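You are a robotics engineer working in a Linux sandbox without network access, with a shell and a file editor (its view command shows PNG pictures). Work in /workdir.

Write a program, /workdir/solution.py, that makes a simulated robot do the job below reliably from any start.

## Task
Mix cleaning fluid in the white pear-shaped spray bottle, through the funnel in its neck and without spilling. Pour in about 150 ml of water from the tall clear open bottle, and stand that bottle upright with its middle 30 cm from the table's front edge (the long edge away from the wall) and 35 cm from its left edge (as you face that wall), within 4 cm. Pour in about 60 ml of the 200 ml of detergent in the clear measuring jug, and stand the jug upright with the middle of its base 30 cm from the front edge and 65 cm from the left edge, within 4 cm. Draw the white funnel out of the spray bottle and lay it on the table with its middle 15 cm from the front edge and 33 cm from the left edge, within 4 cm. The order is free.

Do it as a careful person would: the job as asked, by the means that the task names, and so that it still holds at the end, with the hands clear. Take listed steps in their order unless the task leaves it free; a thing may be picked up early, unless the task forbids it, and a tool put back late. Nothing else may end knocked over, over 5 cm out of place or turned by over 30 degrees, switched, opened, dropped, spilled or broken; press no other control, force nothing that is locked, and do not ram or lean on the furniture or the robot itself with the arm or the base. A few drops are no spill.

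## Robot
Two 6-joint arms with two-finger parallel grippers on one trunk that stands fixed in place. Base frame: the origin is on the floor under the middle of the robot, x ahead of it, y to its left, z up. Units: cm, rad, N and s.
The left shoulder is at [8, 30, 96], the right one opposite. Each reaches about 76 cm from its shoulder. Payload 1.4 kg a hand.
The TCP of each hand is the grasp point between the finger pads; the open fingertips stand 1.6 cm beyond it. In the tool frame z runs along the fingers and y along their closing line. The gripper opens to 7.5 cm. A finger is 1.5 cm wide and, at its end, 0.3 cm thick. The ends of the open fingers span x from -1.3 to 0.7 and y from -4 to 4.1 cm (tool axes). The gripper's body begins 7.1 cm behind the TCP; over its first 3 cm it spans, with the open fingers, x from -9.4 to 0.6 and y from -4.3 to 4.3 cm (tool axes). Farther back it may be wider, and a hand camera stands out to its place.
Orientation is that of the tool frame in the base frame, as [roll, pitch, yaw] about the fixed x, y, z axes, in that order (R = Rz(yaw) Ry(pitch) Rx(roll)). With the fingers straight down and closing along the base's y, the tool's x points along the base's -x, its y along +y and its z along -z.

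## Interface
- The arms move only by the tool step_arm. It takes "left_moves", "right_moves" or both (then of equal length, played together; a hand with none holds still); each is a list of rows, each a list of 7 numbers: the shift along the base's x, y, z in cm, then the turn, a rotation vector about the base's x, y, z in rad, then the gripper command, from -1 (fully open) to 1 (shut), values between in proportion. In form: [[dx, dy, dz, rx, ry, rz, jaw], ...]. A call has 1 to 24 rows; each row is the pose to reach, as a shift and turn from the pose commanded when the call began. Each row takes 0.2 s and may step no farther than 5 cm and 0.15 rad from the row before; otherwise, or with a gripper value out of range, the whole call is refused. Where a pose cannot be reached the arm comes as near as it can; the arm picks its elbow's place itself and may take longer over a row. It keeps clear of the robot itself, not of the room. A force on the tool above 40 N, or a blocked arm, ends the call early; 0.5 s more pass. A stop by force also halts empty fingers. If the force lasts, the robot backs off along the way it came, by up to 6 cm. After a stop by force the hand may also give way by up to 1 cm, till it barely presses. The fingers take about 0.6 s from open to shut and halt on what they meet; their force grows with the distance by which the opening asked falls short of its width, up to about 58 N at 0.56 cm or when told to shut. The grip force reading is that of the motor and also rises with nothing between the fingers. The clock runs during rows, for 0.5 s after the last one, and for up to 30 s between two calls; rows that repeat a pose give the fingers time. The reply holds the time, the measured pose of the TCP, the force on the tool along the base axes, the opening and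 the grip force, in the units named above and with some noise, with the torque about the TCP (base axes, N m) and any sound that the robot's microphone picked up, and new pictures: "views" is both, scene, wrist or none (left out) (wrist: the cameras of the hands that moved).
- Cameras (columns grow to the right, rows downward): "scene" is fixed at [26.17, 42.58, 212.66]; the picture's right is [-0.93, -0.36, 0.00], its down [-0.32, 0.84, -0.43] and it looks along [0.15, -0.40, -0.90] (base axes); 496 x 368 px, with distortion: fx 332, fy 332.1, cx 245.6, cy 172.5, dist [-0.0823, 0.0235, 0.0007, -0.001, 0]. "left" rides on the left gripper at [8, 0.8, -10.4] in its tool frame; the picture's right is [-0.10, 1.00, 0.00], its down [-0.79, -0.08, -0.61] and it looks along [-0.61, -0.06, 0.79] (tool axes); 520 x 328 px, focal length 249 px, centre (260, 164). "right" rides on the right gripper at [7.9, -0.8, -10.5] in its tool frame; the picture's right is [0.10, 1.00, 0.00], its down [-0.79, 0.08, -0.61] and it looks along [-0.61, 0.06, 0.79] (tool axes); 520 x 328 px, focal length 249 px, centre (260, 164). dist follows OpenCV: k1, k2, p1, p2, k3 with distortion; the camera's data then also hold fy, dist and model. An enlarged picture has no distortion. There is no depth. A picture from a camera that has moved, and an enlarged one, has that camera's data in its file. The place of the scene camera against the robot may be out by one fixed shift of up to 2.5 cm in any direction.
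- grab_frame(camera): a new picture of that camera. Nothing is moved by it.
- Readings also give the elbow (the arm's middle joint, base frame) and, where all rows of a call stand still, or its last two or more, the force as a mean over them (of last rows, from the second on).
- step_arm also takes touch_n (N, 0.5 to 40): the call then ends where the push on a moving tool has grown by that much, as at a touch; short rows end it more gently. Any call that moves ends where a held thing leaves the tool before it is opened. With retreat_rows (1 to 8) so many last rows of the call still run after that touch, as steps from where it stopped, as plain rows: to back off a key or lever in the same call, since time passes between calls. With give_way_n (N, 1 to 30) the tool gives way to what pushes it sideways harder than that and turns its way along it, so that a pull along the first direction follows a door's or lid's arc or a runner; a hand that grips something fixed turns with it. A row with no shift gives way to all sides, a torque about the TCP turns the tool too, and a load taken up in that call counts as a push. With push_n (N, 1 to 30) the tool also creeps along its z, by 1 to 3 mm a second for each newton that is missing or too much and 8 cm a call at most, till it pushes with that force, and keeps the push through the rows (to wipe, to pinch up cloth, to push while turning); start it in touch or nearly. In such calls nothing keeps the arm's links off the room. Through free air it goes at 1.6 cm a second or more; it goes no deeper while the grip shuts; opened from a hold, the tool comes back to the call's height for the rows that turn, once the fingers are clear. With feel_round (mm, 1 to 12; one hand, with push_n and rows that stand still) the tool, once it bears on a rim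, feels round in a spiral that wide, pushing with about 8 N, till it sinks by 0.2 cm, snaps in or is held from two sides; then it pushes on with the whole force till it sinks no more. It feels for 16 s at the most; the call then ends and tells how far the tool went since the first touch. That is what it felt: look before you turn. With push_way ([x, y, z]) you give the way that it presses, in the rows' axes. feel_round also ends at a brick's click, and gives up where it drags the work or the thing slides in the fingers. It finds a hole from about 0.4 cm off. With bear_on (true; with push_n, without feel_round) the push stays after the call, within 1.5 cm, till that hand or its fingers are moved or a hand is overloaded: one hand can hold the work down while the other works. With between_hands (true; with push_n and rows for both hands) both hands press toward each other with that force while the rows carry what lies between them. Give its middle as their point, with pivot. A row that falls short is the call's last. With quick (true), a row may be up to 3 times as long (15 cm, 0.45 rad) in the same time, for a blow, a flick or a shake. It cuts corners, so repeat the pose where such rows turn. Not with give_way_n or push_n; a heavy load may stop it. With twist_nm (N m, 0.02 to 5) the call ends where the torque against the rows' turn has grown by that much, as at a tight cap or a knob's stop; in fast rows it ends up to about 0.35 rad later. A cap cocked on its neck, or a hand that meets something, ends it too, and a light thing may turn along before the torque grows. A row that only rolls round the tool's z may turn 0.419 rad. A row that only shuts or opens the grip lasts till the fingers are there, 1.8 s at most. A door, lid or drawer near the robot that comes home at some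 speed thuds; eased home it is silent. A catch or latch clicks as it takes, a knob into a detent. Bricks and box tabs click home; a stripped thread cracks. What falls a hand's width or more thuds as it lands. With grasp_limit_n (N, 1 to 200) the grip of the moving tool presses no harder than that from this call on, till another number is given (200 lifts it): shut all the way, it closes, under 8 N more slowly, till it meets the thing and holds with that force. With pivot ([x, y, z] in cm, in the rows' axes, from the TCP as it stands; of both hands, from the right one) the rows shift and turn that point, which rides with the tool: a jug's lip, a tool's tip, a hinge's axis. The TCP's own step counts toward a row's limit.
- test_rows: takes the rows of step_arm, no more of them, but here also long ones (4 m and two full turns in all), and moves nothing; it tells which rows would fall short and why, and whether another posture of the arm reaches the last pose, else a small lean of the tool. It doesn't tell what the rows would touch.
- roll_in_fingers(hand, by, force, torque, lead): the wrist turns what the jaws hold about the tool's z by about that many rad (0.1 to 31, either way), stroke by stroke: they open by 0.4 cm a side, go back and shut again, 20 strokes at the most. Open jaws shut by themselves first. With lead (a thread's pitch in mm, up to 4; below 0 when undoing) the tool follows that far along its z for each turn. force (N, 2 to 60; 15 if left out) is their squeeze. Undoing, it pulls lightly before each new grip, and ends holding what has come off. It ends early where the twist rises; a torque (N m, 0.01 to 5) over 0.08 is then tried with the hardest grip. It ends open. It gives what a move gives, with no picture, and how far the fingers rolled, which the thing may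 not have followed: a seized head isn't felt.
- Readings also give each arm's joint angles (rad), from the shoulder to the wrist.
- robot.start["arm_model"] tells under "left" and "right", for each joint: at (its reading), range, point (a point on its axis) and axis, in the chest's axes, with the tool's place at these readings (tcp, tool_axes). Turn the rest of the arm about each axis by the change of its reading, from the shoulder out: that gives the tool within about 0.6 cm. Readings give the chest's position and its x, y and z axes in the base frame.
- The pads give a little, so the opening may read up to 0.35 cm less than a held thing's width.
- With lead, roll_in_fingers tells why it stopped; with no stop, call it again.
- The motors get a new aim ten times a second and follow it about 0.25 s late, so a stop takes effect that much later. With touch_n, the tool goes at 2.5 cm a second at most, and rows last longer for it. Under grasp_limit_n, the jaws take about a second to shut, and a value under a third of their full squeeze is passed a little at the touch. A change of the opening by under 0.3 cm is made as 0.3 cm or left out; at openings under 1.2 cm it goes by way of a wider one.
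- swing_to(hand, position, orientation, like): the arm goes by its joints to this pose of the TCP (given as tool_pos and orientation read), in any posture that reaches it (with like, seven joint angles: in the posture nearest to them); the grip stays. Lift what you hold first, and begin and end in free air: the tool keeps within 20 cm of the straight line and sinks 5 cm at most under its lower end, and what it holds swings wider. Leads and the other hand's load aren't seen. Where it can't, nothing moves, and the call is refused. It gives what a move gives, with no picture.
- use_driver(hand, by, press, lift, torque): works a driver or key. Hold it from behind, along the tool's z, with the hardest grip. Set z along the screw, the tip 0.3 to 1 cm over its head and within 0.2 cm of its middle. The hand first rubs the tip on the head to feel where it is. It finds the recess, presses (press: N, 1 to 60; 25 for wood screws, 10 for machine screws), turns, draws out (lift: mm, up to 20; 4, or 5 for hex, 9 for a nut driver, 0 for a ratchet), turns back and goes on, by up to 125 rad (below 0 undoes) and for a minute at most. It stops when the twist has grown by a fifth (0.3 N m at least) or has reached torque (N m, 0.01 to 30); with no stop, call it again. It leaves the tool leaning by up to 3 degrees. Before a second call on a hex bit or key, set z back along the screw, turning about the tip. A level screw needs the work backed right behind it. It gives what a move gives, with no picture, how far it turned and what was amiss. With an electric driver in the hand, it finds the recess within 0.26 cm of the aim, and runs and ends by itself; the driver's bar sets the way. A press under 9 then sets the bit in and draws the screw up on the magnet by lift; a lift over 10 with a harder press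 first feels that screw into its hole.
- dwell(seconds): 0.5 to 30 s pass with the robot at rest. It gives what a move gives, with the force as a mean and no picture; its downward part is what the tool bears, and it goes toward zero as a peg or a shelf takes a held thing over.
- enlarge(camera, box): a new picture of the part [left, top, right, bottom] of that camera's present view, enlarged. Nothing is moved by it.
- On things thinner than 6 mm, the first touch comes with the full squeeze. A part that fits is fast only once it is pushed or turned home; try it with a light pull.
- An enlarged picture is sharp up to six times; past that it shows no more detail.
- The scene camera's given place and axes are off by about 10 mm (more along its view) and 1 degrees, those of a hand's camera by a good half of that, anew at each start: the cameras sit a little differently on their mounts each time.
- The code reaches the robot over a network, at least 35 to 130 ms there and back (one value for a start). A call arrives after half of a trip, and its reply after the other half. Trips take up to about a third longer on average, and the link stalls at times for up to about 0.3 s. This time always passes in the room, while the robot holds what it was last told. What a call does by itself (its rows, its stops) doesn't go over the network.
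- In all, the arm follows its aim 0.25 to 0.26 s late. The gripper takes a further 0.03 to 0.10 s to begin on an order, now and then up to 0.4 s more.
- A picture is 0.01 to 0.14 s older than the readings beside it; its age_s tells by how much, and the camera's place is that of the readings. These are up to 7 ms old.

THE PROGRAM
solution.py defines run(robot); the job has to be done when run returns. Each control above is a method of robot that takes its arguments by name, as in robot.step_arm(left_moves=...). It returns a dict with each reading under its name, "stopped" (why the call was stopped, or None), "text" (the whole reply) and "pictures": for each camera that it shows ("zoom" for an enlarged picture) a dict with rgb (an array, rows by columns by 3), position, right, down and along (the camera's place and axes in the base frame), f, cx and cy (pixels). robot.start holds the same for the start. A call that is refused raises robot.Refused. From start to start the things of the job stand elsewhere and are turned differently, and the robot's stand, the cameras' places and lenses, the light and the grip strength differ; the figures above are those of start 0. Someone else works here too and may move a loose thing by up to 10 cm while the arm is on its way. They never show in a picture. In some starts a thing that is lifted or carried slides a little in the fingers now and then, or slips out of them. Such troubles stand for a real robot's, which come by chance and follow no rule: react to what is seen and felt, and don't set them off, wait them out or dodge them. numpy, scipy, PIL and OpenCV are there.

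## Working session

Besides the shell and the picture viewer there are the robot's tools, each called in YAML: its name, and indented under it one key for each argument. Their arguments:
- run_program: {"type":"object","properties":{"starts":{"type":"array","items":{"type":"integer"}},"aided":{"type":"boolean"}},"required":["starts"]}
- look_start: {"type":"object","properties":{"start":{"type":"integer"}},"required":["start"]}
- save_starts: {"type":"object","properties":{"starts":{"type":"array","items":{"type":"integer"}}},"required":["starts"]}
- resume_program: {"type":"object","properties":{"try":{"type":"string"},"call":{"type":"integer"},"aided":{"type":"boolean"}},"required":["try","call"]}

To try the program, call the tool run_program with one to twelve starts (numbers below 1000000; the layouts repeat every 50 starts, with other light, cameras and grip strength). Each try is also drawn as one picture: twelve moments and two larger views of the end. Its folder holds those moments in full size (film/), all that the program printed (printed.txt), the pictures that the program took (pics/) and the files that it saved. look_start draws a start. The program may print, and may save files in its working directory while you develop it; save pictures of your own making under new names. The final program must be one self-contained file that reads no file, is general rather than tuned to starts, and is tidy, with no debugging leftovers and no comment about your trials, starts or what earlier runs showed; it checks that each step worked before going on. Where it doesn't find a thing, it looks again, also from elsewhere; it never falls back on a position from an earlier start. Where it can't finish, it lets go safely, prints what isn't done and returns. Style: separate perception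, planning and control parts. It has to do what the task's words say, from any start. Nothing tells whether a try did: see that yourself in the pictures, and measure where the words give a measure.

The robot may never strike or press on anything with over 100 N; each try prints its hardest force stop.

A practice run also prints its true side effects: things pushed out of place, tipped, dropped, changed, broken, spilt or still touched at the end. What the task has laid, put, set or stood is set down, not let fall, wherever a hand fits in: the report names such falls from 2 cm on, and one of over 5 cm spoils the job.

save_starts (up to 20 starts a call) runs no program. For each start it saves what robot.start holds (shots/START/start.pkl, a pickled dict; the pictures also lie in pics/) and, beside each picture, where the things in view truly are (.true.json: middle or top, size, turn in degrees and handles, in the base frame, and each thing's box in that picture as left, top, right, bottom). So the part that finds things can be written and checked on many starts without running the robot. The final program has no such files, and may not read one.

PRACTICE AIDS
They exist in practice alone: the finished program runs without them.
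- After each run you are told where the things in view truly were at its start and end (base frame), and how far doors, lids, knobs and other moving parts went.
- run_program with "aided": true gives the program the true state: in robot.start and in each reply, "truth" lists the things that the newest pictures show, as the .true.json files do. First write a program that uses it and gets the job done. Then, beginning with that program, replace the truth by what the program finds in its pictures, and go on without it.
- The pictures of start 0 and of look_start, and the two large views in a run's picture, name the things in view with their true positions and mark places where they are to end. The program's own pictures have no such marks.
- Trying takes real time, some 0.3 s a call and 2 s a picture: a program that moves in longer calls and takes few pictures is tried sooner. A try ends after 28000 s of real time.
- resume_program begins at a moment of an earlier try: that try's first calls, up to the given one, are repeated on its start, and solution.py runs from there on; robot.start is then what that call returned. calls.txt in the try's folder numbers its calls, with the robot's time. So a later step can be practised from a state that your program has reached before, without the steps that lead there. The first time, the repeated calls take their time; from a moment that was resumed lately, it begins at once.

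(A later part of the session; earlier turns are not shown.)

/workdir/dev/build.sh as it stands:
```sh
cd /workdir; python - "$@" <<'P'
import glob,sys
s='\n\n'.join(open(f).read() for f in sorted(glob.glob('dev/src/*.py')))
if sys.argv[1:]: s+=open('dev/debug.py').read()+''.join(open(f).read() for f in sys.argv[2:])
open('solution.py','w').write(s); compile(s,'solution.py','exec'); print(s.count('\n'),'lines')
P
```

```bash
cd /workdir; cat dev/src/38_world.py dev/src/30_vision.py
```

```text
# ----------------------------------------------------------------------------------------------
# Perception: where everything is
#
# Places are kept in the scene camera's frame. Each arm has a bias that leads from its readings to
# that frame; it is renewed whenever the hand's camera sees a thing whose place is known.
# ----------------------------------------------------------------------------------------------

# Fits better than these are trusted.
SURE = {SPRAYER: 0.62, BARE_SPRAYER: 0.55, JUG: 0.55, BOTTLE: 0.42, FUNNEL: 0.7}
SURE_FROM_HAND = 0.4
CLEARLY_BETTER = 0.06   # a fit has to be this much better than what is believed to replace it


class World:
    """The table, the things on it, and the looks that keep their places up to date."""

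    def __init__(self, link, arms):
        self.scene = SceneCamera(link)
        self.arms = arms
        self.table = None
        self.places = {}                        # the poses of the things that are not in a hand
        self.clutter = np.zeros((0, 4))
        self.blind_spots = np.zeros((0, 3))     # places from which a hand's camera failed to see

    def balls(self, *but):
        """Balls that fill the things and the arms, but for those named."""
        places = {**self.places, **{arm.held: arm.held_place for arm in self.arms if arm.held}}
        parts = [place_balls(place, thing.balls) for thing, place in places.items() if thing not in but]
        return np.concatenate([np.zeros((0, 4)), *parts, *(arm.balls() for arm in self.arms if arm not in but)])

    def _hide_others(self, picture, camera, point, *but):
        """Leaves out of the picture whatever is in front of the point."""
        balls = place_balls(inverse(camera), self.balls(*but) + [0, 0, 0, 0.4])
        picture.hide_balls(balls[np.linalg.norm(balls[:, :3], axis=1) < np.linalg.norm(point - camera[:3, 3])])

    def _free_spots(self, thing):
        """All spots on the near part of the table that no other thing takes."""
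        spots = apply(self.table, lattice(np.arange(1, 50, 0.5), np.arange(-110, -2, 0.5), [0]))[:, :2]
        for other, place in self.places.items():
            if other is not thing:
                spots = spots[np.linalg.norm(spots - apply(place, other.middle)[:2], axis=1) > 6]
        return spots

    # From the scene camera

    def survey(self, things):
        """Looks the whole table over for these things; returns those that were not seen."""
        panorama, camera = self.scene.panorama(), self.scene.pose
        if self.table is None:
            self.table, camera = self.scene.find_table(panorama), self.scene.pose
        unseen = []
        for thing in things:
            panorama.hide_balls(place_balls(inverse(camera), self.balls(thing)))
            if not self.refresh(thing, find_on_table(panorama, camera, thing, self._free_spots(thing))[0]):
                unseen.append(thing)
        panorama.hide_balls(place_balls(inverse(camera), self.balls() + [0, 0, 0, 2.5]))
        self.clutter = self.scene.find_clutter(panorama, self.table)
        return unseen

    def _close_up(self, thing, place, reach):
        picture = self.scene.close_up(apply(place, thing.middle), 14 + reach)
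        self._hide_others(picture, self.scene.pose, place[:3, 3], thing)
        return picture

    def refresh(self, thing, guess=None):
        """Looks closely for a thing at a guessed place, or where it was and around there; tells whether it was seen."""
        known, guess = guess is None, self.places[thing] if guess is None else guess
        camera, middle = self.scene.pose, apply(guess, thing.middle)[:2]
        picture, view = self._close_up(thing, guess, 2), inverse(camera) @ guess
        share = share_shown(picture, thing.outline, view)
        if share < 0.35:
            return False
        place, quality = find_on_table(picture, camera, thing, middle + lattice(span(2, 0.35), span(2, 0.35)))
        if quality > SURE[thing]:
            better = quality > agreement_near(picture, thing.outline, view, thing.middle) + CLEARLY_BETTER
            if not known or better and (share > 0.8 or moved(place, guess) > 1.2):
                self.places[thing] = make_pose(place[:3, 3] - guess[:3, 3]) @ guess if thing.round else place
            return True
        if not known or share < 0.6:
            return False
        picture = self._close_up(thing, guess, 12)
        picture.hide_balls(place_balls(inverse(camera), self.balls(thing)))
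        place, quality = find_on_table(picture, camera, thing, middle + lattice(span(12, 0.35), span(12, 0.35)))
        return quality > 0.8 * SURE[thing] and self.refresh(thing, place)

    def find_drop(self, arm):
        """How much lower than expected the thing hangs that an arm has just lifted."""
        thing, place = arm.held, arm.held_place
        picture, view = self._close_up(thing, place, 2), inverse(self.scene.pose)
        drops = np.arange(0, LIFT + 2, 0.75)
        fits = [refine(picture, thing.outline, lambda step: view @ nudge(step, arm.pose[:3, 3]) @ lower,
                       np.zeros(6), [0.35, 0.35, 0.6] + [2 * DEG] * 3, (7, 5, 3, 2)) for lower in shift(z=-drops) @ place]
        best = np.argmax([quality for _, quality in fits] - CLEARLY_BETTER * (drops > 1))
        return drops[best] - fits[best][0][2]

    def check_still(self):
        """Makes sure that nothing on the table has moved; returns the things that were seen."""
        before = dict(self.places)
        seen = [thing for thing in before if self.refresh(thing)]
        for thing in seen:
            if moved(self.places[thing], before[thing]) > 1.5:
                raise Moved(f"the {thing.name} has moved")
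        return seen

    # From the hands

    def search(self, arm, thing):
        """Looks the table over from a hand, which first takes its bearings from what is known."""
        for landmark in set(self.places) - {thing}:
            with suppress(Trouble):
                self.sight(arm, landmark)
        picture = arm.camera.look(arm.opening)
        picture.hide_balls(place_balls(inverse(arm.eye), self.balls(thing, arm)))
        place, quality = find_on_table(picture, arm.eye, thing, self._free_spots(thing))
        if quality > SURE_FROM_HAND + 0.12:
            self.places[thing] = place
        return quality > SURE_FROM_HAND + 0.12

    def _fit_from(self, arm, thing, pose_of, spread, enlarged):
        """Fits unknowns to what a hand's camera shows of the thing. Also tells whether they clearly differ from 0."""
        expected = pose_of(np.zeros(len(spread)))

        def cleared(picture):
            self._hide_others(picture, arm.eye, apply(arm.eye @ expected, thing.middle), thing, arm)
            for holder in self.arms:
                for corners in gripper_blocks(holder.opening) * (holder.held is thing and holder is not arm):
                    picture.hide(apply(inverse(arm.eye) @ holder.pose, corners), 2)
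            return picture

        picture = cleared(arm.camera.look(arm.opening))
        values, quality = fit(picture, thing.side_view, pose_of, spread)
        if quality < SURE_FROM_HAND:
            self.blind_spots = np.r_[self.blind_spots, [arm.eye[:3, 3]]]
            raise Trouble(f"the {arm.side} hand does not see the {thing.name}")
        if enlarged:
            picture = cleared(arm.camera.close_up(arm.opening, place_balls(pose_of(values), thing.balls)))
            values, quality = refine(picture, thing.side_view, pose_of, values, spread, (8, 5, 3, 3, 2))
        return values, quality > agreement_near(picture, thing.side_view, expected, thing.middle) + CLEARLY_BETTER

    def sight(self, arm, thing, enlarged=False):
        """Looks at a thing on the table from the hand; returns how far it was from where the arm expected it."""
        expected = inverse(arm.pose) @ self.places[thing]
        confirmed = thing in self.check_still()
        place, reading = self.places[thing], arm.reading
        tied = any(each.sighted_at is not None for each in self.arms)
        fresh = arm.sighted_at is not None and len(between(reading, arm.sighted_at, 14, 25 * DEG)) == 1
        bias = arm.bias * [1, 1, 1 if fresh else 0.5, 1, 1, 1]
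        spread = [1.0 if tied else 2.5] * 2 + [0.4 if fresh else 0.6] + [(1.3 if fresh else 3) * DEG] * 3 + [2 * DEG]

        def pose_of(values):
            hand = nudge(bias + values[..., :6], reading[:3, 3]) @ reading
            return inverse(hand @ arm.camera.mount) @ place @ turn(z=values[..., 6])

        values, _ = self._fit_from(arm, thing, pose_of, spread, enlarged)
        drift = values[:3] * [1, 1, 0] * (tied and not confirmed)
        self.places[thing] = make_pose(-drift) @ place @ turn(z=values[6])
        arm.bias, arm.sighted_at = bias + values[:6] - np.r_[drift, 0, 0, 0], reading
        for other in self.arms:
            if other.sighted_at is None:
                other.bias[:2] = arm.bias[:2]
        surprise = moved(inverse(arm.pose) @ self.places[thing], expected)
        if fresh and surprise > 2.5:
            raise Moved(f"the {thing.name} is not where it was")
        return surprise

    def check_seen(self, arm, thing):
        """Makes sure that a thing is still where this hand, which has not moved, last saw it."""
        self.check_still()
        view = inverse(arm.eye) @ self.places[thing]
        values, changed = self._fit_from(arm, thing, lambda step: view @ nudge(step, thing.middle),
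                                         [1, 1, 0.1] + [0.3 * DEG] * 3, False)
        if changed and np.linalg.norm(values[:3]) > 0.7:
            raise Moved(f"the {thing.name} has moved")

    def sight_held(self, arm):
        """Looks from the hand at how the thing lies in its fingers."""
        view, hold = inverse(arm.hold @ arm.camera.mount), arm.hold
        values, changed = self._fit_from(arm, arm.held, lambda step: view @ nudge(step, hold[:3, 3]),
                                         [0.6] * 3 + [4 * DEG] * 3, False)
        if changed:
            arm.hold = inverse(nudge(values, hold[:3, 3])) @ hold

    def watch(self, watcher, arm, play):
        """The pose of the held thing, as the other hand sees it; it is expected to be turned by about this play."""
        place, centre = arm.held_place, arm.hold[:3, 3]
        view = inverse(watcher.eye) @ place
        values, _ = self._fit_from(watcher, arm.held, lambda step: view @ nudge(step, centre),
                                   [0.8, 0.8, 1.6, play, play, play], True)
        return place @ nudge(values, centre)

    @staticmethod
    def gauge(viewer, vessel, place, expected, doubt):
        """What the vessel holds, by the latest picture of the viewer's camera."""
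        volume, clearness = read_gauge(viewer.camera.latest, vessel, inverse(viewer.eye) @ place, place[2, :3],
                                       expected, doubt)
        if clearness < 0.62:
            raise Trouble(f"the level in the {vessel.name} does not show")
        return volume
# ----------------------------------------------------------------------------------------------
# Perception: fitting outlines to pictures
# ----------------------------------------------------------------------------------------------


class Picture:
    """An undistorted picture, its pinhole camera and its edges."""

    def __init__(self, rgb, focal, centre):
        self.rgb = np.asarray(rgb, np.float32)
        self.focal = focal
        self.centre = np.asarray(centre, float)
        self.hidden = np.zeros(self.rgb.shape[:2], np.uint8)
        smooth = cv2.GaussianBlur(self.rgb, (0, 0), 0.9)
        dx, dy = (cv2.Sobel(smooth, cv2.CV_32F, a, 1 - a, scale=1 / 8) for a in (1, 0))
        self.tensor = np.stack([(dx * dx).sum(2), (dx * dy).sum(2), (dy * dy).sum(2)], -1)
        self.grain = float(np.median(self.tensor[::3, ::3, 0] + self.tensor[::3, ::3, 2])) + 0.05
        self._fields = {}

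    def project(self, points):
        """Pixels of points given in the camera's frame."""
        return self.centre + self.focal * points[..., :2] / np.maximum(points[..., 2:], 0.1)

    def shows(self, pixels):
        rows, columns = self.hidden.shape
        x, y = np.rint(pixels[..., 0]).astype(int), np.rint(pixels[..., 1]).astype(int)
        inside = (x > 2) & (x < columns - 3) & (y > 2) & (y < rows - 3)
        return inside & (self.hidden[y * inside, x * inside] == 0)

    def hide(self, corners, margin):
        """Leaves out of all fits what lies behind a convex body, given in the camera's frame."""
        hull = cv2.convexHull(np.rint(np.clip(self.project(corners), -9000, 9000)).astype(np.int32))
        cv2.fillConvexPoly(self.hidden, hull, 1)
        cv2.polylines(self.hidden, [hull], True, 1, 2 * margin)

    def hide_balls(self, balls):
        """Leaves out of all fits what lies behind balls, given in the camera's frame."""
        balls = balls[balls[:, 2] > 1.5 * balls[:, 3]]
        for pixel, radius in zip(self.project(balls[:, :3]), self.focal * balls[:, 3] / balls[:, 2]):
            cv2.circle(self.hidden, (int(pixel[0]), int(pixel[1])), int(radius), 1, -1)

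    def field(self, blur):
        """Edge directions as vectors of twice the angle, of length near 1 on any clear edge."""
        if blur not in self._fields:
            xx, xy, yy = np.moveaxis(cv2.GaussianBlur(self.tensor, (0, 0), 0.6), -1, 0)
            field = np.stack([xx - yy, 2 * xy], -1) / (xx + yy + 5 * self.grain)[..., None]
            self._fields[blur] = cv2.GaussianBlur(field, (0, 0), blur) if blur else field
        return self._fields[blur]


def sample(image, pixels):
    """The image's values at pixels of shape (n, m, 2)."""
    pixels = pixels.astype(np.float32)
    return cv2.remap(image, pixels[..., 0], pixels[..., 1], cv2.INTER_LINEAR, borderMode=cv2.BORDER_REPLICATE)


def trace(picture, poses, points, tangents):
    """Pixels and normals of edge points, for poses of the thing in the camera's frame."""
    pixels = picture.project(apply(poses, points))
    along = unit(picture.project(apply(poses, points + 0.05 * tangents)) - pixels)
    return pixels, along[..., ::-1] * [1, -1]


def agreement(picture, outline, poses, blur=0):
    """For each of some nearby poses in the camera's frame, the share (to 1) of the outline that lies on edges."""
    points, tangents = outline(inverse(poses[::len(poses) // 50 + 1])[:, :3, 3].mean(0))
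    if blur:
        points, tangents = points[::2], tangents[::2]
    scores = []
    for part in np.array_split(poses, len(poses) // 1500 + 1):
        pixels, normals = trace(picture, part, points, tangents)
        field = sample(picture.field(blur), pixels)
        x, y = normals[..., 0], normals[..., 1]
        match = np.maximum(field[..., 0] * (x * x - y * y) + field[..., 1] * 2 * x * y, -0.3)
        shown = picture.shows(pixels)
        scores.append((match * shown).mean(1) / (0.9 * shown.mean(1) + 0.1))
    return np.concatenate(scores)


def nearest_edges(picture, pixels, normals, reach):
    """How far along each normal the likeliest edge lies, and how much it is to be trusted."""
    steps = np.arange(-reach - 1, reach + 1.25, 0.5)
    probes = pixels[:, None] + steps[:, None] * normals[:, None]
    aside = (normals[:, ::-1] * [1.5, -1.5])[:, None]
    xx, xy, yy = np.moveaxis(sum(sample(picture.tensor, probes + k * aside) for k in (-1, 0, 1)) / 3, -1, 0)
    x, y = normals[:, :1], normals[:, 1:]
    across = np.maximum(xx * x * x + 2 * xy * x * y + yy * y * y, 0)
    trust = np.maximum(2 * across - xx - yy, 0) / (xx + yy + 5 * picture.grain)
    strength = ndimage.gaussian_filter1d(np.sqrt(across), 0.8, axis=1)
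    before, at, after = strength[:, :-2], strength[:, 1:-1], strength[:, 2:]
    steps, trust = steps[1:-1], trust[:, 1:-1] * ((at >= before) & (at > after))
    best = np.arange(len(pixels)), (trust * at ** 0.25 * np.exp(-(steps / reach) ** 2)).argmax(1)
    fraction = (after - before)[best] / np.maximum((2 * at - before - after)[best], 1e-6) / 4
    return steps[best[1]] + np.clip(fraction, -0.25, 0.25), trust[best] ** 2 * picture.shows(pixels)


def refine(picture, outline, pose_of, start, spread, reaches=(8, 5, 3, 2, 2)):
    """Pulls an outline onto the edges of a picture.

    pose_of maps unknowns to the outline's pose in the camera's frame; they are expected within
    their spread of zero. Returns the unknowns and the agreement reached.
    """
    values, spread = np.array(start, float), np.asarray(spread, float)
    for reach in reaches:
        pose = pose_of(values)
        points, tangents = outline(inverse(pose)[:3, 3])
        pixels, normals = trace(picture, pose, points, tangents)
        offsets, trust = nearest_edges(picture, pixels, normals, reach)
        varied = picture.project(apply(pose_of(values + 0.01 * np.diag(spread)), points))
        slopes = dot(varied - pixels, normals) / 0.01
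        step = np.zeros(len(values))
        for _ in range(4):
            weights = trust / (1 + ((step @ slopes - offsets) / (0.4 * reach)) ** 2) / (1.5 + 0.3 * reach) ** 2
            weighted = slopes * weights
            step = np.linalg.solve(weighted @ slopes.T + np.eye(len(values)), weighted @ offsets - values / spread)
        values += step * spread
    return values, agreement(picture, outline, pose_of(values)[None])[0]


def agreement_near(picture, outline, view, centre):
    """The agreement of an outline at this pose in the camera's frame, give or take a little."""
    return refine(picture, outline, lambda step: view @ nudge(step, centre), np.zeros(6),
                  [0.12] * 3 + [0.4 * DEG] * 3, (4, 3, 2))[1]


def share_shown(picture, outline, view):
    """How much of an outline, at this pose in the camera's frame, is neither hidden nor out of the picture."""
    return picture.shows(picture.project(apply(view, outline(inverse(view)[:3, 3])[0]))).mean()


def best_apart(scores, places, count, distance):
    """Indices of the best scores whose places lie at least this far from each other."""
    scores, chosen = scores.copy(), []
    while len(chosen) < count and np.isfinite(scores.max()):
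        chosen.append(scores.argmax())
        scores[np.linalg.norm(places - places[chosen[-1]], axis=1) < distance] = -np.inf
    return chosen


def fit(picture, outline, pose_of, spread, count=8000):
    """Like refine, but first searches all over the spread for where to start."""
    draws = np.r_[np.zeros((1, len(spread))), np.random.default_rng(0).normal(0, 1.2, (count, len(spread)))]
    poses = pose_of(draws * spread)
    scores = agreement(picture, outline, poses, 2.5) - 0.001 * dot(draws, draws)
    middle = outline(inverse(poses[0])[:3, 3])[0].mean(0)
    fits = [refine(picture, outline, pose_of, draws[index] * spread, spread, (10, 7, 5, 3, 2, 2))
            for index in best_apart(scores, apply(poses, middle), 6, 0.6)]
    return max(fits, key=lambda each: each[1] - 0.004 * np.sum((each[0] / spread) ** 2))


def find_on_table(picture, camera, thing, spots):
    """The best place for the thing, at rest on one of these (x, y) spots, and how well it fits."""
    view, eye = inverse(camera), camera[:3, 3]
    blocks = np.unique((spots - spots.min(0)) // 16, axis=0, return_inverse=True)[1].ravel()
    groups = [shift(*spots[blocks == block].T, TABLE_HEIGHT) @ rest
              for block in range(blocks.max() + 1) for rest in thing.rests]
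    scores = np.concatenate([agreement(picture, thing.body, view @ group, 1.5) for group in groups])
    places = np.concatenate(groups)

    def settle(place, outline, reaches):
        middle = apply(place, thing.middle)
        values, quality = refine(picture, outline, lambda step: view @ nudge(step, middle) @ place,
                                 np.zeros(6), [3, 3, 0.25, 0.6 * DEG, 0.6 * DEG, 20 * DEG], reaches)
        ray = middle + values[:3] - eye
        return nudge(np.r_[values[:3] - ray * values[2] / ray[2], 0, 0, values[5]], middle) @ place, quality

    fits = []
    for index in best_apart(scores, places[:, :3, 3], 8, 1.2):
        place, quality = settle(places[index], thing.body, (6, 4, 2))
        if not thing.round:
            turned = place @ turn(z=np.arange(0, 360, 3) * DEG)
            marks = [agreement(picture, thing.outline, view @ each[None], 1)[0] for each in turned]
            place, quality = settle(turned[np.argmax(marks)], thing.outline, (4, 3, 2))
        quality *= min(1.0, 2 * share_shown(picture, thing.outline, view @ place))
        fits.append((place, quality))
        if quality > 0.75:
            break
    return max(fits, key=lambda each: each[1])
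```

```bash
cd /workdir; cat dev/src/25_things.py dev/src/27_robot.py dev/debug.py
```

```text
def jug_rim(radius, height):
    """The jug's rim with its spout, which points along x."""
    angle = np.linspace(-np.pi, np.pi, 361)
    return curve((radius + spout_bulge(angle))[:, None] * heading(angle) + height * UP)


def spout_bulge(angle):
    """How far the jug's rim stands out at this angle from its spout."""
    return np.interp(np.abs(angle) / DEG, [0, 4, 8, 14, 20, 28, 36], [1.22, 1.14, 0.96, 0.61, 0.29, 0.07, 0])


def funnel_rim(height):
    """The funnel's rim with its tab, which points along x."""
    tab = np.r_[[[4.75, -1, 0]], [5.72, 0, 0] + 0.96 * heading(np.linspace(-1.8, 1.8, 20)), [[4.75, 1, 0]]]
    return joined(curve(4.87 * heading(np.linspace(0.25, 2 * np.pi - 0.25, 80)) + height * UP),
                  curve(tab + height * UP, 0.2))


def column(*levels):
    """Balls (x, y, z, radius) on the axis, from (height, radius) pairs."""
    return np.array([(0, 0, height, radius) for height, radius in levels], float)


def wreath(distance, height, radius, count):
    centres = distance * heading(np.arange(count) * 2 * np.pi / count) + height * UP
    return np.c_[centres, np.full(count, radius)]


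def place_balls(pose, balls):
    centres = apply(pose, balls[:, :3])
    return np.concatenate([centres, np.broadcast_to(balls[:, 3:], centres[..., :1].shape)], -1)


class Thing:
    """What is known of a thing beforehand: its outline, its weight, and balls that fill it, for keeping clear."""

    def __init__(self, name, height, weight, balls, outline, body=None, side_view=None, rests=(np.eye(4),)):
        self.name = name
        self.middle = height / 2 * UP
        self.weight = weight
        self.usual_load = np.r_[self.middle, weight]
        self.balls = balls
        self.outline = outline
        self.round = body is None
        self.body = body or outline             # the part of the outline that is the same all round
        self.side_view = side_view or outline   # the edges that show best from near by, against the wall
        self.rests = rests                      # the poses in which it may be found on the table

    def load(self, volume=0.0, tilt=0.0):
        """Its centre of gravity and its weight."""
        return self.usual_load


class Vessel(Thing):
    """A thing that is poured from, over a lip on its +x side."""

    CELL = 0.25

    def __init__(self, *traits, bore, usual_fill, **views):
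        super().__init__(*traits, **views)
        self.usual_fill = usual_fill
        self.usual_load = np.r_[self.middle, self.weight + LIQUID_WEIGHT * usual_fill]
        self.bore = np.array(bore, float)       # (inner radius, height) from the floor up to the lip
        self.lip = np.insert(self.bore[-1], 1, 0)
        heights = np.arange(self.bore[0, 1] + self.CELL / 2, self.lip[2], self.CELL)
        cells = lattice(span(6, self.CELL), span(6, self.CELL), heights)
        shares = np.clip((self.radius_at(cells[:, 2]) - np.hypot(cells[:, 0], cells[:, 1])) / self.CELL + 0.5, 0, 1)
        self.cells, self.volumes = cells[shares > 0], shares[shares > 0] * self.CELL ** 3

    def radius_at(self, heights):
        return np.interp(heights, self.bore[:, 1], self.bore[:, 0])

    def waterlines(self, levels, up):
        """For each level, measured along up: the loop in which that surface meets the wall and the floor."""
        around, levels = heading(np.arange(0, 360, 4) * DEG), np.reshape(levels, (-1, 1))
        radii = self.bore[0, 0]
        for _ in range(3):
            heights = np.maximum((levels - radii * (around @ up)) / up[2], self.bore[0, 1])
            radii = self.radius_at(heights)
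        points = radii[..., None] * around + heights[..., None] * UP
        slope = up * [1, 1, 0]
        return points - (points @ up - levels)[..., None] * slope / max(slope @ slope, 0.01)

    def volume_under(self, level, up):
        """What the vessel holds up to this level; up is given in its own frame."""
        return float(self.volumes @ np.clip((level - self.cells @ up) / self.CELL + 0.5, 0, 1))

    def capacity(self, tilt):
        """What stays in at this tilt toward the lip."""
        up = turn(y=tilt)[2, :3]
        return self.volume_under(self.lip @ up, up)

    def tilt_keeping(self, volume):
        """The tilt toward the lip at which just this much stays in."""
        tilts = np.arange(100, 10, -2) * DEG
        return float(np.interp(volume, [self.capacity(tilt) for tilt in tilts], tilts))

    def filled(self, volume, up):
        """The cells that this much liquid fills, from the lowest to the highest."""
        order = np.argsort(self.cells @ up)
        return self.cells[order[:np.searchsorted(np.cumsum(self.volumes[order]), volume) + 1]]

    def load(self, volume=0.0, tilt=0.0):
        liquid = LIQUID_WEIGHT * volume
        centre = self.filled(volume, turn(y=tilt)[2, :3]).mean(0)
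        return np.r_[(self.weight * self.middle + liquid * centre) / (self.weight + liquid), self.weight + liquid]


LIQUID_WEIGHT = 0.0099  # N / ml
TABLE_HEIGHT = 92.0
LIFT = 3.5              # things are carried this high over the table
TABLE_DEPTH, TABLE_WIDTH, TABLE_THICKNESS = 81.3, 119.4, 1.6

FUNNEL_SEAT = 12.6      # height of the funnel's tip in the spray bottle
FUNNEL_HEIGHT = 9.7
FUNNEL_MIDDLE = (0.95, 0, FUNNEL_HEIGHT / 2)
FUNNEL_CONE = [(1.08, 3.95), (4.6, 8.55), (4.66, 9.55)]
FUNNEL_BALLS = np.r_[column((0.6, 0.7), (2, 0.8), (3.4, 1.1), (5.5, 2.0)), wreath(2.3, 7.3, 1.4, 8),
                     wreath(3.9, 8.8, 1.1, 16), [[5.8, 0, 9.3, 0.9]]]
FUNNEL_LYING = shift(-4.4, 0, 0.45) @ turn(y=65 * DEG)
FUNNEL_UPTURNED = shift(z=FUNNEL_HEIGHT) @ turn(x=np.pi)
FUNNEL_WALL = [(0, 0), (0.5, 0), (0.72, 3.2)] + FUNNEL_CONE
FUNNEL = Thing("funnel", FUNNEL_HEIGHT, 0.2, FUNNEL_BALLS, solid(FUNNEL_WALL, funnel_rim(FUNNEL_HEIGHT)),
               body=solid(FUNNEL_WALL, ring(4.87, FUNNEL_HEIGHT)),
               rests=[*turn(z=np.arange(0, 360, 15) * DEG) @ FUNNEL_LYING, FUNNEL_UPTURNED])

PEAR = [(0, 0), (4.22, 0), (4.89, 0.5), (5.25, 1.2), (5.4, 2.2), (5.32, 3.5), (4.68, 6), (3.57, 9), (2.35, 12),
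        (1.76, 13.5), (1.33, 14.2), (1.33, 16.5)]
BARE_SPRAYER = Thing("spray bottle", 16.5, 0.5, column((3, 5.6), (7, 4.3), (10, 3.2), (12.8, 2.2), (15.3, 1.7)),
                     solid(PEAR, ring(1.3, 16.5)))
SPRAYER_WALL = PEAR + [(radius, height + FUNNEL_SEAT) for radius, height in FUNNEL_CONE]
SPRAYER_TOP = FUNNEL_SEAT + FUNNEL_HEIGHT
SPRAYER = Thing("spray bottle with the funnel", SPRAYER_TOP, 0.7,
                np.r_[BARE_SPRAYER.balls, place_balls(shift(z=FUNNEL_SEAT), FUNNEL_BALLS)],
                solid(SPRAYER_WALL, funnel_rim(SPRAYER_TOP)), body=solid(SPRAYER_WALL, ring(4.87, SPRAYER_TOP)),
                side_view=solid(SPRAYER_WALL, funnel_rim(SPRAYER_TOP), ring(4.62, FUNNEL_SEAT + 8.66)))

BOTTLE = Vessel("water bottle", 22.9, 0.6,
                np.r_[column(*((height, 3.05) for height in np.linspace(3, 18.4, 8))),
                      wreath(1.9, 1, 1.2, 6), wreath(1.3, 22.1, 1.0, 6)],
                joined(revolved([(0, 0), (2.42, 0), (2.75, 0.17), (2.87, 0.55), (2.87, 19.0), (2.17, 20.3),
                                 (2.12, 22.9), (0, 22.9)]), ring(2.11, 22.85)),
                bore=[(2.75, 1.5), (2.75, 19.0), (2.0, 20.3), (2.0, 22.9)], usual_fill=270)

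JUG_WALL = [(0, 0), (4.75, 0), (5.05, 0.35), (5.95, 14.2)]
JUG_BORE = [(4.78, 0.45), (5.76, 14.4)]
JUG_HANDLE = bent_bar([(-6.2, 13.22), (-7.8, 13.33), (-8.5, 13.2), (-9.1, 12.8), (-9.5, 12.2), (-9.63, 11.5),
                       (-9.3, 3.4)], 1.05, 2.25)
JUG = Vessel("measuring jug", 14.5, 1.75,
             np.r_[wreath(3.6, 1.6, 1.9, 10), wreath(3.4, 5, 2.3, 8), wreath(3.6, 9, 2.3, 8),
                   wreath(4.5, 13, 1.7, 14), [[6.2, 0, 13.7, 1.0], [-7.3, 0, 13.2, 1.2]],
                   [(-9.4, 0, height, 1.2) for height in np.linspace(3.8, 12.5, 6)]],
             solid(JUG_WALL, jug_rim(5.97, 14.47), JUG_HANDLE), body=solid(JUG_WALL, ring(5.97, 14.47)),
             side_view=solid(JUG_BORE, ring(*JUG_BORE[0]), jug_rim(5.82, 14.42), JUG_HANDLE),
             bore=JUG_BORE, usual_fill=200)


def table_outline(eye):
    """The table's silhouette. Its frame lies at the front left corner of the top; x points to the wall."""
    corners = np.array([(0, 0, 0), (0, -TABLE_WIDTH, 0), (TABLE_DEPTH, -TABLE_WIDTH, 0), (TABLE_DEPTH, 0, 0)])
    edges = []
    for start, end in zip(corners, np.roll(corners, -1, 0)):
        along = unit(end - start)
        drop = TABLE_THICKNESS * UP * (np.cross(along, UP) @ (eye - start) > 0)
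        edges.append(curve([start + 5 * along - drop, end - 5 * along - drop], 1.0))
    return joined(*edges)(eye)


def standing(places):
    """The pose(s) of a thing upright on the table, from (x, y, yaw)."""
    x, y, yaw = np.moveaxis(np.asarray(places, float), -1, 0)
    return shift(x, y, TABLE_HEIGHT) @ turn(z=yaw)
# ----------------------------------------------------------------------------------------------
# Models: the robot
# ----------------------------------------------------------------------------------------------

SIDES = {"left": 1, "right": -1}
FULL_OPENING = 7.5
FINGER_EDGE = [(-3.86, 0, -3), (-0.65, 0, 1.62), (0.6, 0, 1.6), (0.6, 0.26, 1.6), (0.63, 0.72, -1.13), (0.78, 2.11, -4.8)]


def finger_outline(side):
    """What a hand's camera sees of its open fingers, in the tool's frame. The hands mirror each other."""
    finger = np.array(FINGER_EDGE) + [0, FULL_OPENING / 2, 0]
    heel = [(1.12, -5.79, -6.3), (-0.4, -5.79, -6.3)]
    carrier = [(1.12, 2.3, -6.5), (1.12, 0.34, -6.5), (1.12, 0.34, -7.1)]
    return joined(*(curve(np.array(edge) * [1, SIDES[side], 1], 0.15)
                    for edge in (finger, finger * [1, -1, 1], heel, carrier)))


def gripper_blocks(opening):
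    """The corners of convex blocks that cover the fingers and their rails, in the tool's frame."""
    heel = lattice([-9.4, 1.15], [0, 2.2], [-6.3])
    tip, root = (np.array(corners) + [0, opening / 2, 0] for corners
                 in (FINGER_EDGE[:5], [*FINGER_EDGE[:3], *FINGER_EDGE[4:], (0.8, 2.35, -5.4), *heel]))
    return [tip, root, tip * [1, -1, 1], root * [1, -1, 1], lattice([-9, 1.2], [-6.2, 6.2], [-6.5, -10])]


SHOULDER = np.array([6.0, 30.0, 96.0])      # on the left arm's first axis
SHOULDER_OFFSET, UPPER_ARM, FOREARM, WRIST_LINK, ELBOW_KINK = 2.0, 26.4, 25.23, 7.4, 0.24
WRIST = np.array([-4.4, 0.0, -16.62])       # where the last two axes meet, in the tool's frame
JOINT_RANGES = np.array([(-2.0, 2.0), (-1.536, 1.536), (0.0, 3.054), (-1.536, 1.536), (-1.536, 1.536), (-2.059, 2.059)])
STIFFNESS = np.array([8000, 8000, 8000, 1000, 1000, 1000.0])    # N cm / rad
SINKING = np.array([0, 1, 1, 1, 0, 0]) / 115                    # turns of the joints that lower the tool by 1 cm
MOST_LEAD = 4.4     # an arm that ends a move 5 cm short of its command counts as blocked


def shoulder_of(side):
    return SHOULDER * [1, SIDES[side], 1]


def joints_for(side, poses):
    """The joint angles for poses of the tool, and the room (rad) that they leave; under 0 is out of reach."""
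    x, z = poses[..., :3, 0], poses[..., :3, 2]
    wrist = apply(poses, WRIST) - shoulder_of(side)
    swing = bearing(wrist)
    out, across = heading(swing), heading(swing + np.pi / 2)
    rise = np.arctan2(z[..., 2], dot(z, out))
    under = np.sin(rise)[..., None] * out - np.cos(rise)[..., None] * UP
    far = dot(wrist, out) - SHOULDER_OFFSET - WRIST_LINK * np.cos(rise)
    high = wrist[..., 2] - WRIST_LINK * np.sin(rise)
    bend = np.arccos(np.clip((far ** 2 + high ** 2 - UPPER_ARM ** 2 - FOREARM ** 2) / (2 * UPPER_ARM * FOREARM), -1, 1))
    lean = np.arctan2(far, high) - np.arctan2(FOREARM * np.sin(bend), UPPER_ARM + FOREARM * np.cos(bend))
    joints = np.stack([swing, lean, bend + ELBOW_KINK, np.pi / 2 - lean - bend - ELBOW_KINK - rise,
                       np.arcsin(np.clip(dot(z, across), -1, 1)),
                       np.arctan2(dot(np.cross(under, x), z), dot(under, x))], -1)
    room = np.minimum(joints - JOINT_RANGES[:, 0], JOINT_RANGES[:, 1] - joints).min(-1)
    return joints, np.minimum(room, (UPPER_ARM + FOREARM - np.hypot(far, high)) / 15)


def skeleton(side, joints):
    """For joint angles: a point on each axis, each axis, and the tool's pose."""
    swing, lean, elbow, nod, wave, roll = np.moveaxis(joints, -1, 0)
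    first = make_pose(shoulder_of(side)) @ turn(z=swing)
    second = first @ shift(SHOULDER_OFFSET) @ turn(y=lean)
    third = second @ shift(z=UPPER_ARM) @ turn(y=elbow - ELBOW_KINK)
    fourth = third @ shift(z=FOREARM) @ turn(y=nod + ELBOW_KINK)
    fifth = fourth @ shift(z=WRIST_LINK) @ turn(x=-wave)
    points = np.stack([frame[..., :3, 3] for frame in (first, second, third, fourth, fifth, fifth)], -2)
    axes = np.stack([first[..., :3, 2], *[first[..., :3, 1]] * 3, -fifth[..., :3, 0], fifth[..., :3, 2]], -2)
    return points, axes, fifth @ turn(z=roll) @ make_pose(-WRIST)


def sag(side, joints, load):
    """How far the joints give under a load: (x, y, z) in the tool's frame, and the weight."""
    points, axes, tool = skeleton(side, joints)
    centre = (tool @ make_pose(load[..., :3]))[..., None, :3, 3]
    return load[..., 3:] * dot(axes, np.cross(centre - points, -UP)) / STIFFNESS


def droop(side, joints, load):
    """How far that takes the tool from where it is told to be."""
    told, sunk = (skeleton(side, each)[2][..., :3, 3] for each in (joints, joints + sag(side, joints, load)))
    return np.linalg.norm(sunk - told, axis=-1)


def hand_balls(opening):
    finger = np.array([(-0.3, 0, 0.4, 1.2), (-1.2, 0, -2, 1.8), (-1, 0.4, -5, 2.0), (-4.3, 0.4, -5.5, 2.0),
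                       (-7.6, 0.2, -7.3, 2.0)]) + [0, opening / 2, 0, 0]
    half = np.r_[finger, [(-1.2, 2.6, -8.3, 2.3), (-4.4, 2.6, -8.3, 2.3), (-7.4, 2.6, -8.3, 2.2)]]
    motor = [(-4.4, 0, -11.5, 3.4), (-4.4, 0, -16, 4.2), (-8.5, 0, -16.6, 3.5)]
    camera = [(1.5, 0, -12.2, 2.0), (5.3, 0, -12.2, 1.8), (9.1, 0, -11.7, 1.8)]
    return np.r_[half, half * [1, -1, 1, 1], motor, camera]


def arm_balls(side, joints):
    """Balls that fill the links of an arm, without its hand."""
    points = skeleton(side, joints)[0]
    shares = np.linspace(0.2, 1, 5)[:, None]
    centres = np.concatenate([points[..., k, None, :] * (1 - shares) + points[..., k + 1, None, :] * shares
                              for k in (1, 2)], -2)
    radii = np.array([5, 5, 5, 5.5, 7.5, 7, 6, 5, 4.5, 4.5])[:, None]
    return np.concatenate([centres, np.broadcast_to(radii, centres[..., :1].shape)], -1)


# ---- dev hooks (appended by build.sh dev) ----
import pickle as _pk, time as _tm, traceback as _tb
np.set_printoptions(precision=2, suppress=True, linewidth=200)
_LOG, _NOW = [], {"t": 0, "truth": {}}
_out = open("debug.txt", "w")
def _say(*a): print("%5.1f" % _NOW["t"], *a, file=_out, flush=True)
def _p(T): return "%s az%d pitch%d" % (T[:3, 3].round(1), bearing(T[:3, 2]) / DEG, -np.arcsin(np.clip(T[2, 2],-1,1)) / DEG)
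def _d(d): return "%s %s" % (d[:3].round(1), (d[3:] / DEG).round(1))
def _n(t): return {SPRAYER: "S", BARE_SPRAYER: "B", JUG: "J", BOTTLE: "W", FUNNEL: "F"}[t]
def _keep(tag, picture, thing, pose, **k):
    _LOG.append(dict(tag=tag, t=_NOW["t"], rgb=picture.rgb.astype("u1"), f=picture.focal, c=picture.centre, hidden=np.packbits(picture.hidden, 1), thing=thing and thing.name, pose=pose, **k))
    return len(_LOG) - 1
def _hook(owner, name):
    def deco(f):
        old = owner[name] if isinstance(owner, dict) else getattr(owner, name)
        new = lambda *a, **k: f(old, *a, **k)
        owner.__setitem__(name, new) if isinstance(owner, dict) else setattr(owner, name, new)
    return deco
_last = {}
@_hook(globals(), "refine")
def _(old, picture, outline, pose_of, *a):
    r = old(picture, outline, pose_of, *a); _last.update(pic=picture, pose=pose_of(r[0]), q=r[1]); return r
@_hook(globals(), "agreement_near")
def _(old, *a):
    keep = dict(_last); r = old(*a); _last.update(keep, h0=r); return r
@_hook(World, "find_drop")
def _(old, self, arm):
    r = old(self, arm); tr = _NOW["truth"].get(arm.held.name, {})
    _say("drop %.1f foot believed %.1f true" % (r, arm.held_place[2, 3]), tr.get("foot_top_z"), "#%d" % _keep("scene", _last["pic"], arm.held, inverse(self.scene.pose) @ shift(z=-r) @ arm.held_place)); return r
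@_hook(globals(), "fit")
def _(old, picture, outline, pose_of, *a):
    r = old(picture, outline, pose_of, *a); _last.update(pic=picture, pose=pose_of(r[0]), q=r[1], q0=r[1]); return r
@_hook(World, "_fit_from")
def _(old, self, arm, thing, *a):
    try: return old(self, arm, thing, *a)
    finally:
        _last["id"] = "#%d q%.2f/%.2f/%.2f" % (_keep(arm.side, _last["pic"], thing, _last["pose"]), _last["q0"], _last["q"], _last.get("h0", 0))
        if _last["q0"] < SURE_FROM_HAND: _say("  failed fit", _last["id"])
@_hook(HandCamera, "calibrate")
def _(old, self):
    m = self.mount; r = old(self); _say("calibrate", self.side, "q%.2f" % _last["q"], _d(difference(self.mount, m))); return r
@_hook(globals(), "find_on_table")
def _(old, picture, camera, thing, spots):
    r = old(picture, camera, thing, spots); _last["sq"] = r[1]
    if (r[1] < SURE[thing] + 0.04 or thing is FUNNEL) and picture.rgb.shape[1] < 600: _say("  weak scene fit", _n(thing), r[0][:2, 3], "q%.2f #%d" % (r[1], _keep("scene", picture, thing, inverse(camera) @ r[0])))
    _last["scene"] = picture, inverse(camera) @ r[0]
    return r
@_hook(World, "refresh")
def _(old, self, thing, *a, **k):
    b = self.places.get(thing); r = old(self, thing, *a, **k)
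    if r and (b is None or moved(b, self.places[thing]) > 0.5): _say("  scene:", _n(thing), "q%.2f" % _last["sq"], apply(self.places[thing], FUNNEL_MIDDLE if thing is FUNNEL else thing.middle)[:2] - self.table[:2, 3], "yaw %d" % (bearing(self.places[thing][:3, 0]) / DEG), "" if b is None else "MOVED " + _d(difference(self.places[thing], b)) + " #%d" % _keep("scene", _last["scene"][0], thing, _last["scene"][1]))
    return r
@_hook(World, "survey")
def _(old, self, *a):
    r = old(self, *a)
    if "off" not in _NOW and SPRAYER in self.places and "spray bottle" in _NOW["truth"]: _NOW["off"] = (self.places[SPRAYER][:3, 3] - _NOW["truth"]["spray bottle"]["centre"]) * [1, 1, 0]
    _pk.dump((self.clutter, self.table), open("clutter.pkl", "wb")); return r
@_hook(World, "sight")
def _(old, self, arm, thing, *a, **k):
    r = old(self, arm, thing, *a, **k); _say("sight", arm.side, _n(thing), _last["id"], "surprise %.2f bias" % r, _d(arm.bias)); return r
def _err(arm):
    tr = _NOW["truth"].get(arm.held.name)
    if not tr: return ""
    m = apply(arm.held_place, {FUNNEL: FUNNEL_MIDDLE, JUG: (-1.35, 0, 7.25), BOTTLE: (0, 0, 11.45)}[arm.held])
    return "tilt %.1f/%s err %s" % (tilt_of(arm.held_place) / DEG, tr.get("tilt"), (m - tr["centre"] - _NOW.get("off", 0)).round(1))
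@_hook(World, "sight_held")
def _(old, self, arm, *a, **k):
    h = arm.hold; old(self, arm, *a, **k)
    _say("held", _n(arm.held), _last["id"], "" if h is arm.hold else "HOLD " + _d(difference(arm.hold, h)), _err(arm))
    _LOG[-1].update(place=arm.held_place)
@_hook(World, "watch")
def _(old, self, watcher, arm, *a):
    r = old(self, watcher, arm, *a)
    _say("watch", _n(arm.held), _last["id"], "in tool", _d(difference(inverse(arm.pose) @ r @ arm.hold, np.eye(4))), _err(arm))
    _LOG[-1].update(place=arm.held_place); return r
@_hook(Arm, "note_slide")
def _(old, self, *a):
    h = self.hold; old(self, *a); _say("HOLD", _d(difference(self.hold, h)), _err(self))
@_hook(Arm, "_send")
def _(old, self, *a, **k):
    def rel():
        tr = self.held and _NOW["truth"].get(self.held.name)
        return tr and apply(inverse(self.reading), tr["centre"]).tolist()
    b, o = rel(), self.opening; old(self, *a, **k); c = rel()
    if b and c and np.linalg.norm(np.subtract(b, c)) > 2.6: _say("  TRUESLIDE", _n(self.held), np.subtract(c, b).round(1), o, self.opening, _err(self))
@_hook(globals(), "read_gauge")
def _(old, picture, vessel, view, up, expected, doubt):
    r = old(picture, vessel, view, up, expected, doubt)
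    if vessel is BOTTLE: _keep("own", picture, vessel, view)
    _last["c"] = r[1]; _say("GAUGE", _n(vessel), "#%d" % (len(_LOG) - 1), "%.1f c%.2f expected %.0f" % (*r, expected))
    _LOG[-1].update(gauge=(view, up, expected, doubt), extra=[vessel.waterlines(vessel.filled(r[0], up)[-1] @ up, up)[0][::3]]); return r
@_hook(Dose, "note_pour")
def _(old, self, tilt):
    _last["aimed"] = self.next_tilt; old(self, tilt)
@_hook(Dose, "note_level")
def _(old, self, volume):
    p = self.last_pour; old(self, volume)
    if not p: _say("DOSE fill %.1f c%.2f" % (volume, _last["c"]))
    if p: _say("DOSE aimed %.1f %s left %.1f c%.2f poured %.1f lag %.1f" % (_last["aimed"] / DEG, _last.get("tt") or p[0] / DEG, volume, _last["c"], self.poured, self.lag / DEG))
@_hook(Arm, "wait")
def _(old, self, seconds):
    old(self, seconds)
    if seconds > 3 and self.held: _last["tt"] = _err(self)
@_hook(Arm, "_stay")
def _(old, self):
    R = self.link.readings; _say("STAY lead", _d(difference(self.sent, self.reading)), "joints", R[self.side + "_joint angles"], "cmd", joints_for(self.side, self.sent)[0], R[self.side + "_ft_force"], R[self.side + "_moment"], "trim", _d(self.trim)); old(self)
@_hook(Arm, "_step")
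def _(old, self, *a, **k):
    old(self, *a, **k); d = difference(self.sent, self.reading); n = np.linalg.norm(d[:3])
    if n > _last.get("lead", 4): _last["lead"] = n; _say("  lead %.1f" % n, _d(d), "friction %.1f" % self.friction)
@_hook(Arm, "shut")
def _(old, self, thing, grip, place):
    try: old(self, thing, grip, place)
    finally: _say("shut", self.side, _n(thing), self.opening, _p(self.pose), "off", _d(difference(inverse(place) @ self.pose, grip.way[-1])))
@_hook(Arm, "let_go")
def _(old, self, *a):
    _say("let go", self.side, _p(self.pose), "miss", _d(difference(self.reading, self.goal)), "trim", _d(self.trim), _NOW["truth"].get(self.held and self.held.name, {}).get("foot_top_z")); r = self.reading
    old(self, *a); _say("   sprang", _d(difference(self.reading, r)))
@_hook(Arm, "move")
def _(old, self, *a, **k):
    old(self, *a, **k); d = difference(self.reading, self.goal)
    if np.linalg.norm(d[:3]) > 1.7: _say("  move", self.side, _p(self.goal), "miss", _d(d), "load", self.load[3:])
@_hook(globals(), "cheapest")
def _(old, choices, what):
    r = old(choices, what); _say("plan", what, r.arm.side, "cost %.1f" % r.cost, _p(r.place @ r.grip.way[-1])); return r
@_hook(globals(), "plan_watch")
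def _(old, world, watcher, arm, stance, *a):
    r = old(world, watcher, arm, stance, *a); _say("stance", wrap(stance) / DEG, "eye", (r @ watcher.camera.mount)[:3, 3].round()); return r
@_hook(globals(), "plan_gauges")
def _(old, world, arm, upright, *a):
    r = old(world, arm, upright, *a); _say("  gauge yaws", [round(difference(p, upright)[5] / DEG) for p in r]); return r
@_hook(Trouble, "__init__")
def _(old, self, *a): old(self, *a); _say("TROUBLE", *a)
class _Robot:
    def __init__(s, r):
        s.r = r; s.start = dict(r.start); s.Refused = r.Refused
        if "left" not in s.start["pictures"]: s.start["pictures"] = {c: r.grab_frame(camera=c)["pictures"][c] for c in ("scene", "left", "right")}
    def __getattr__(s, n):
        def call(**k):
            r = getattr(s.r, n)(**k); _NOW["t"] = r.get("t", _NOW["t"])
            if r.get("truth"): _NOW["truth"].update({t["name"]: t for t in r["truth"]})
            extra = [l for l in r["text"].split("\n") if not l.startswith(("left_", "right_", "chest", "t:", "stops so", "left joints", "right joints")) and l.strip()]
            if extra and not r.get("pictures"): _say("  text:", extra)
            return r
        return call
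@_hook(globals(), "run")
def _(old, robot):
    try: old(_Robot(robot))
    except Exception: _say(_tb.format_exc()); print("CRASH", _tb.format_exc()[-300:])
    finally: _pk.dump(_LOG, open("fits.pkl", "wb"))
```

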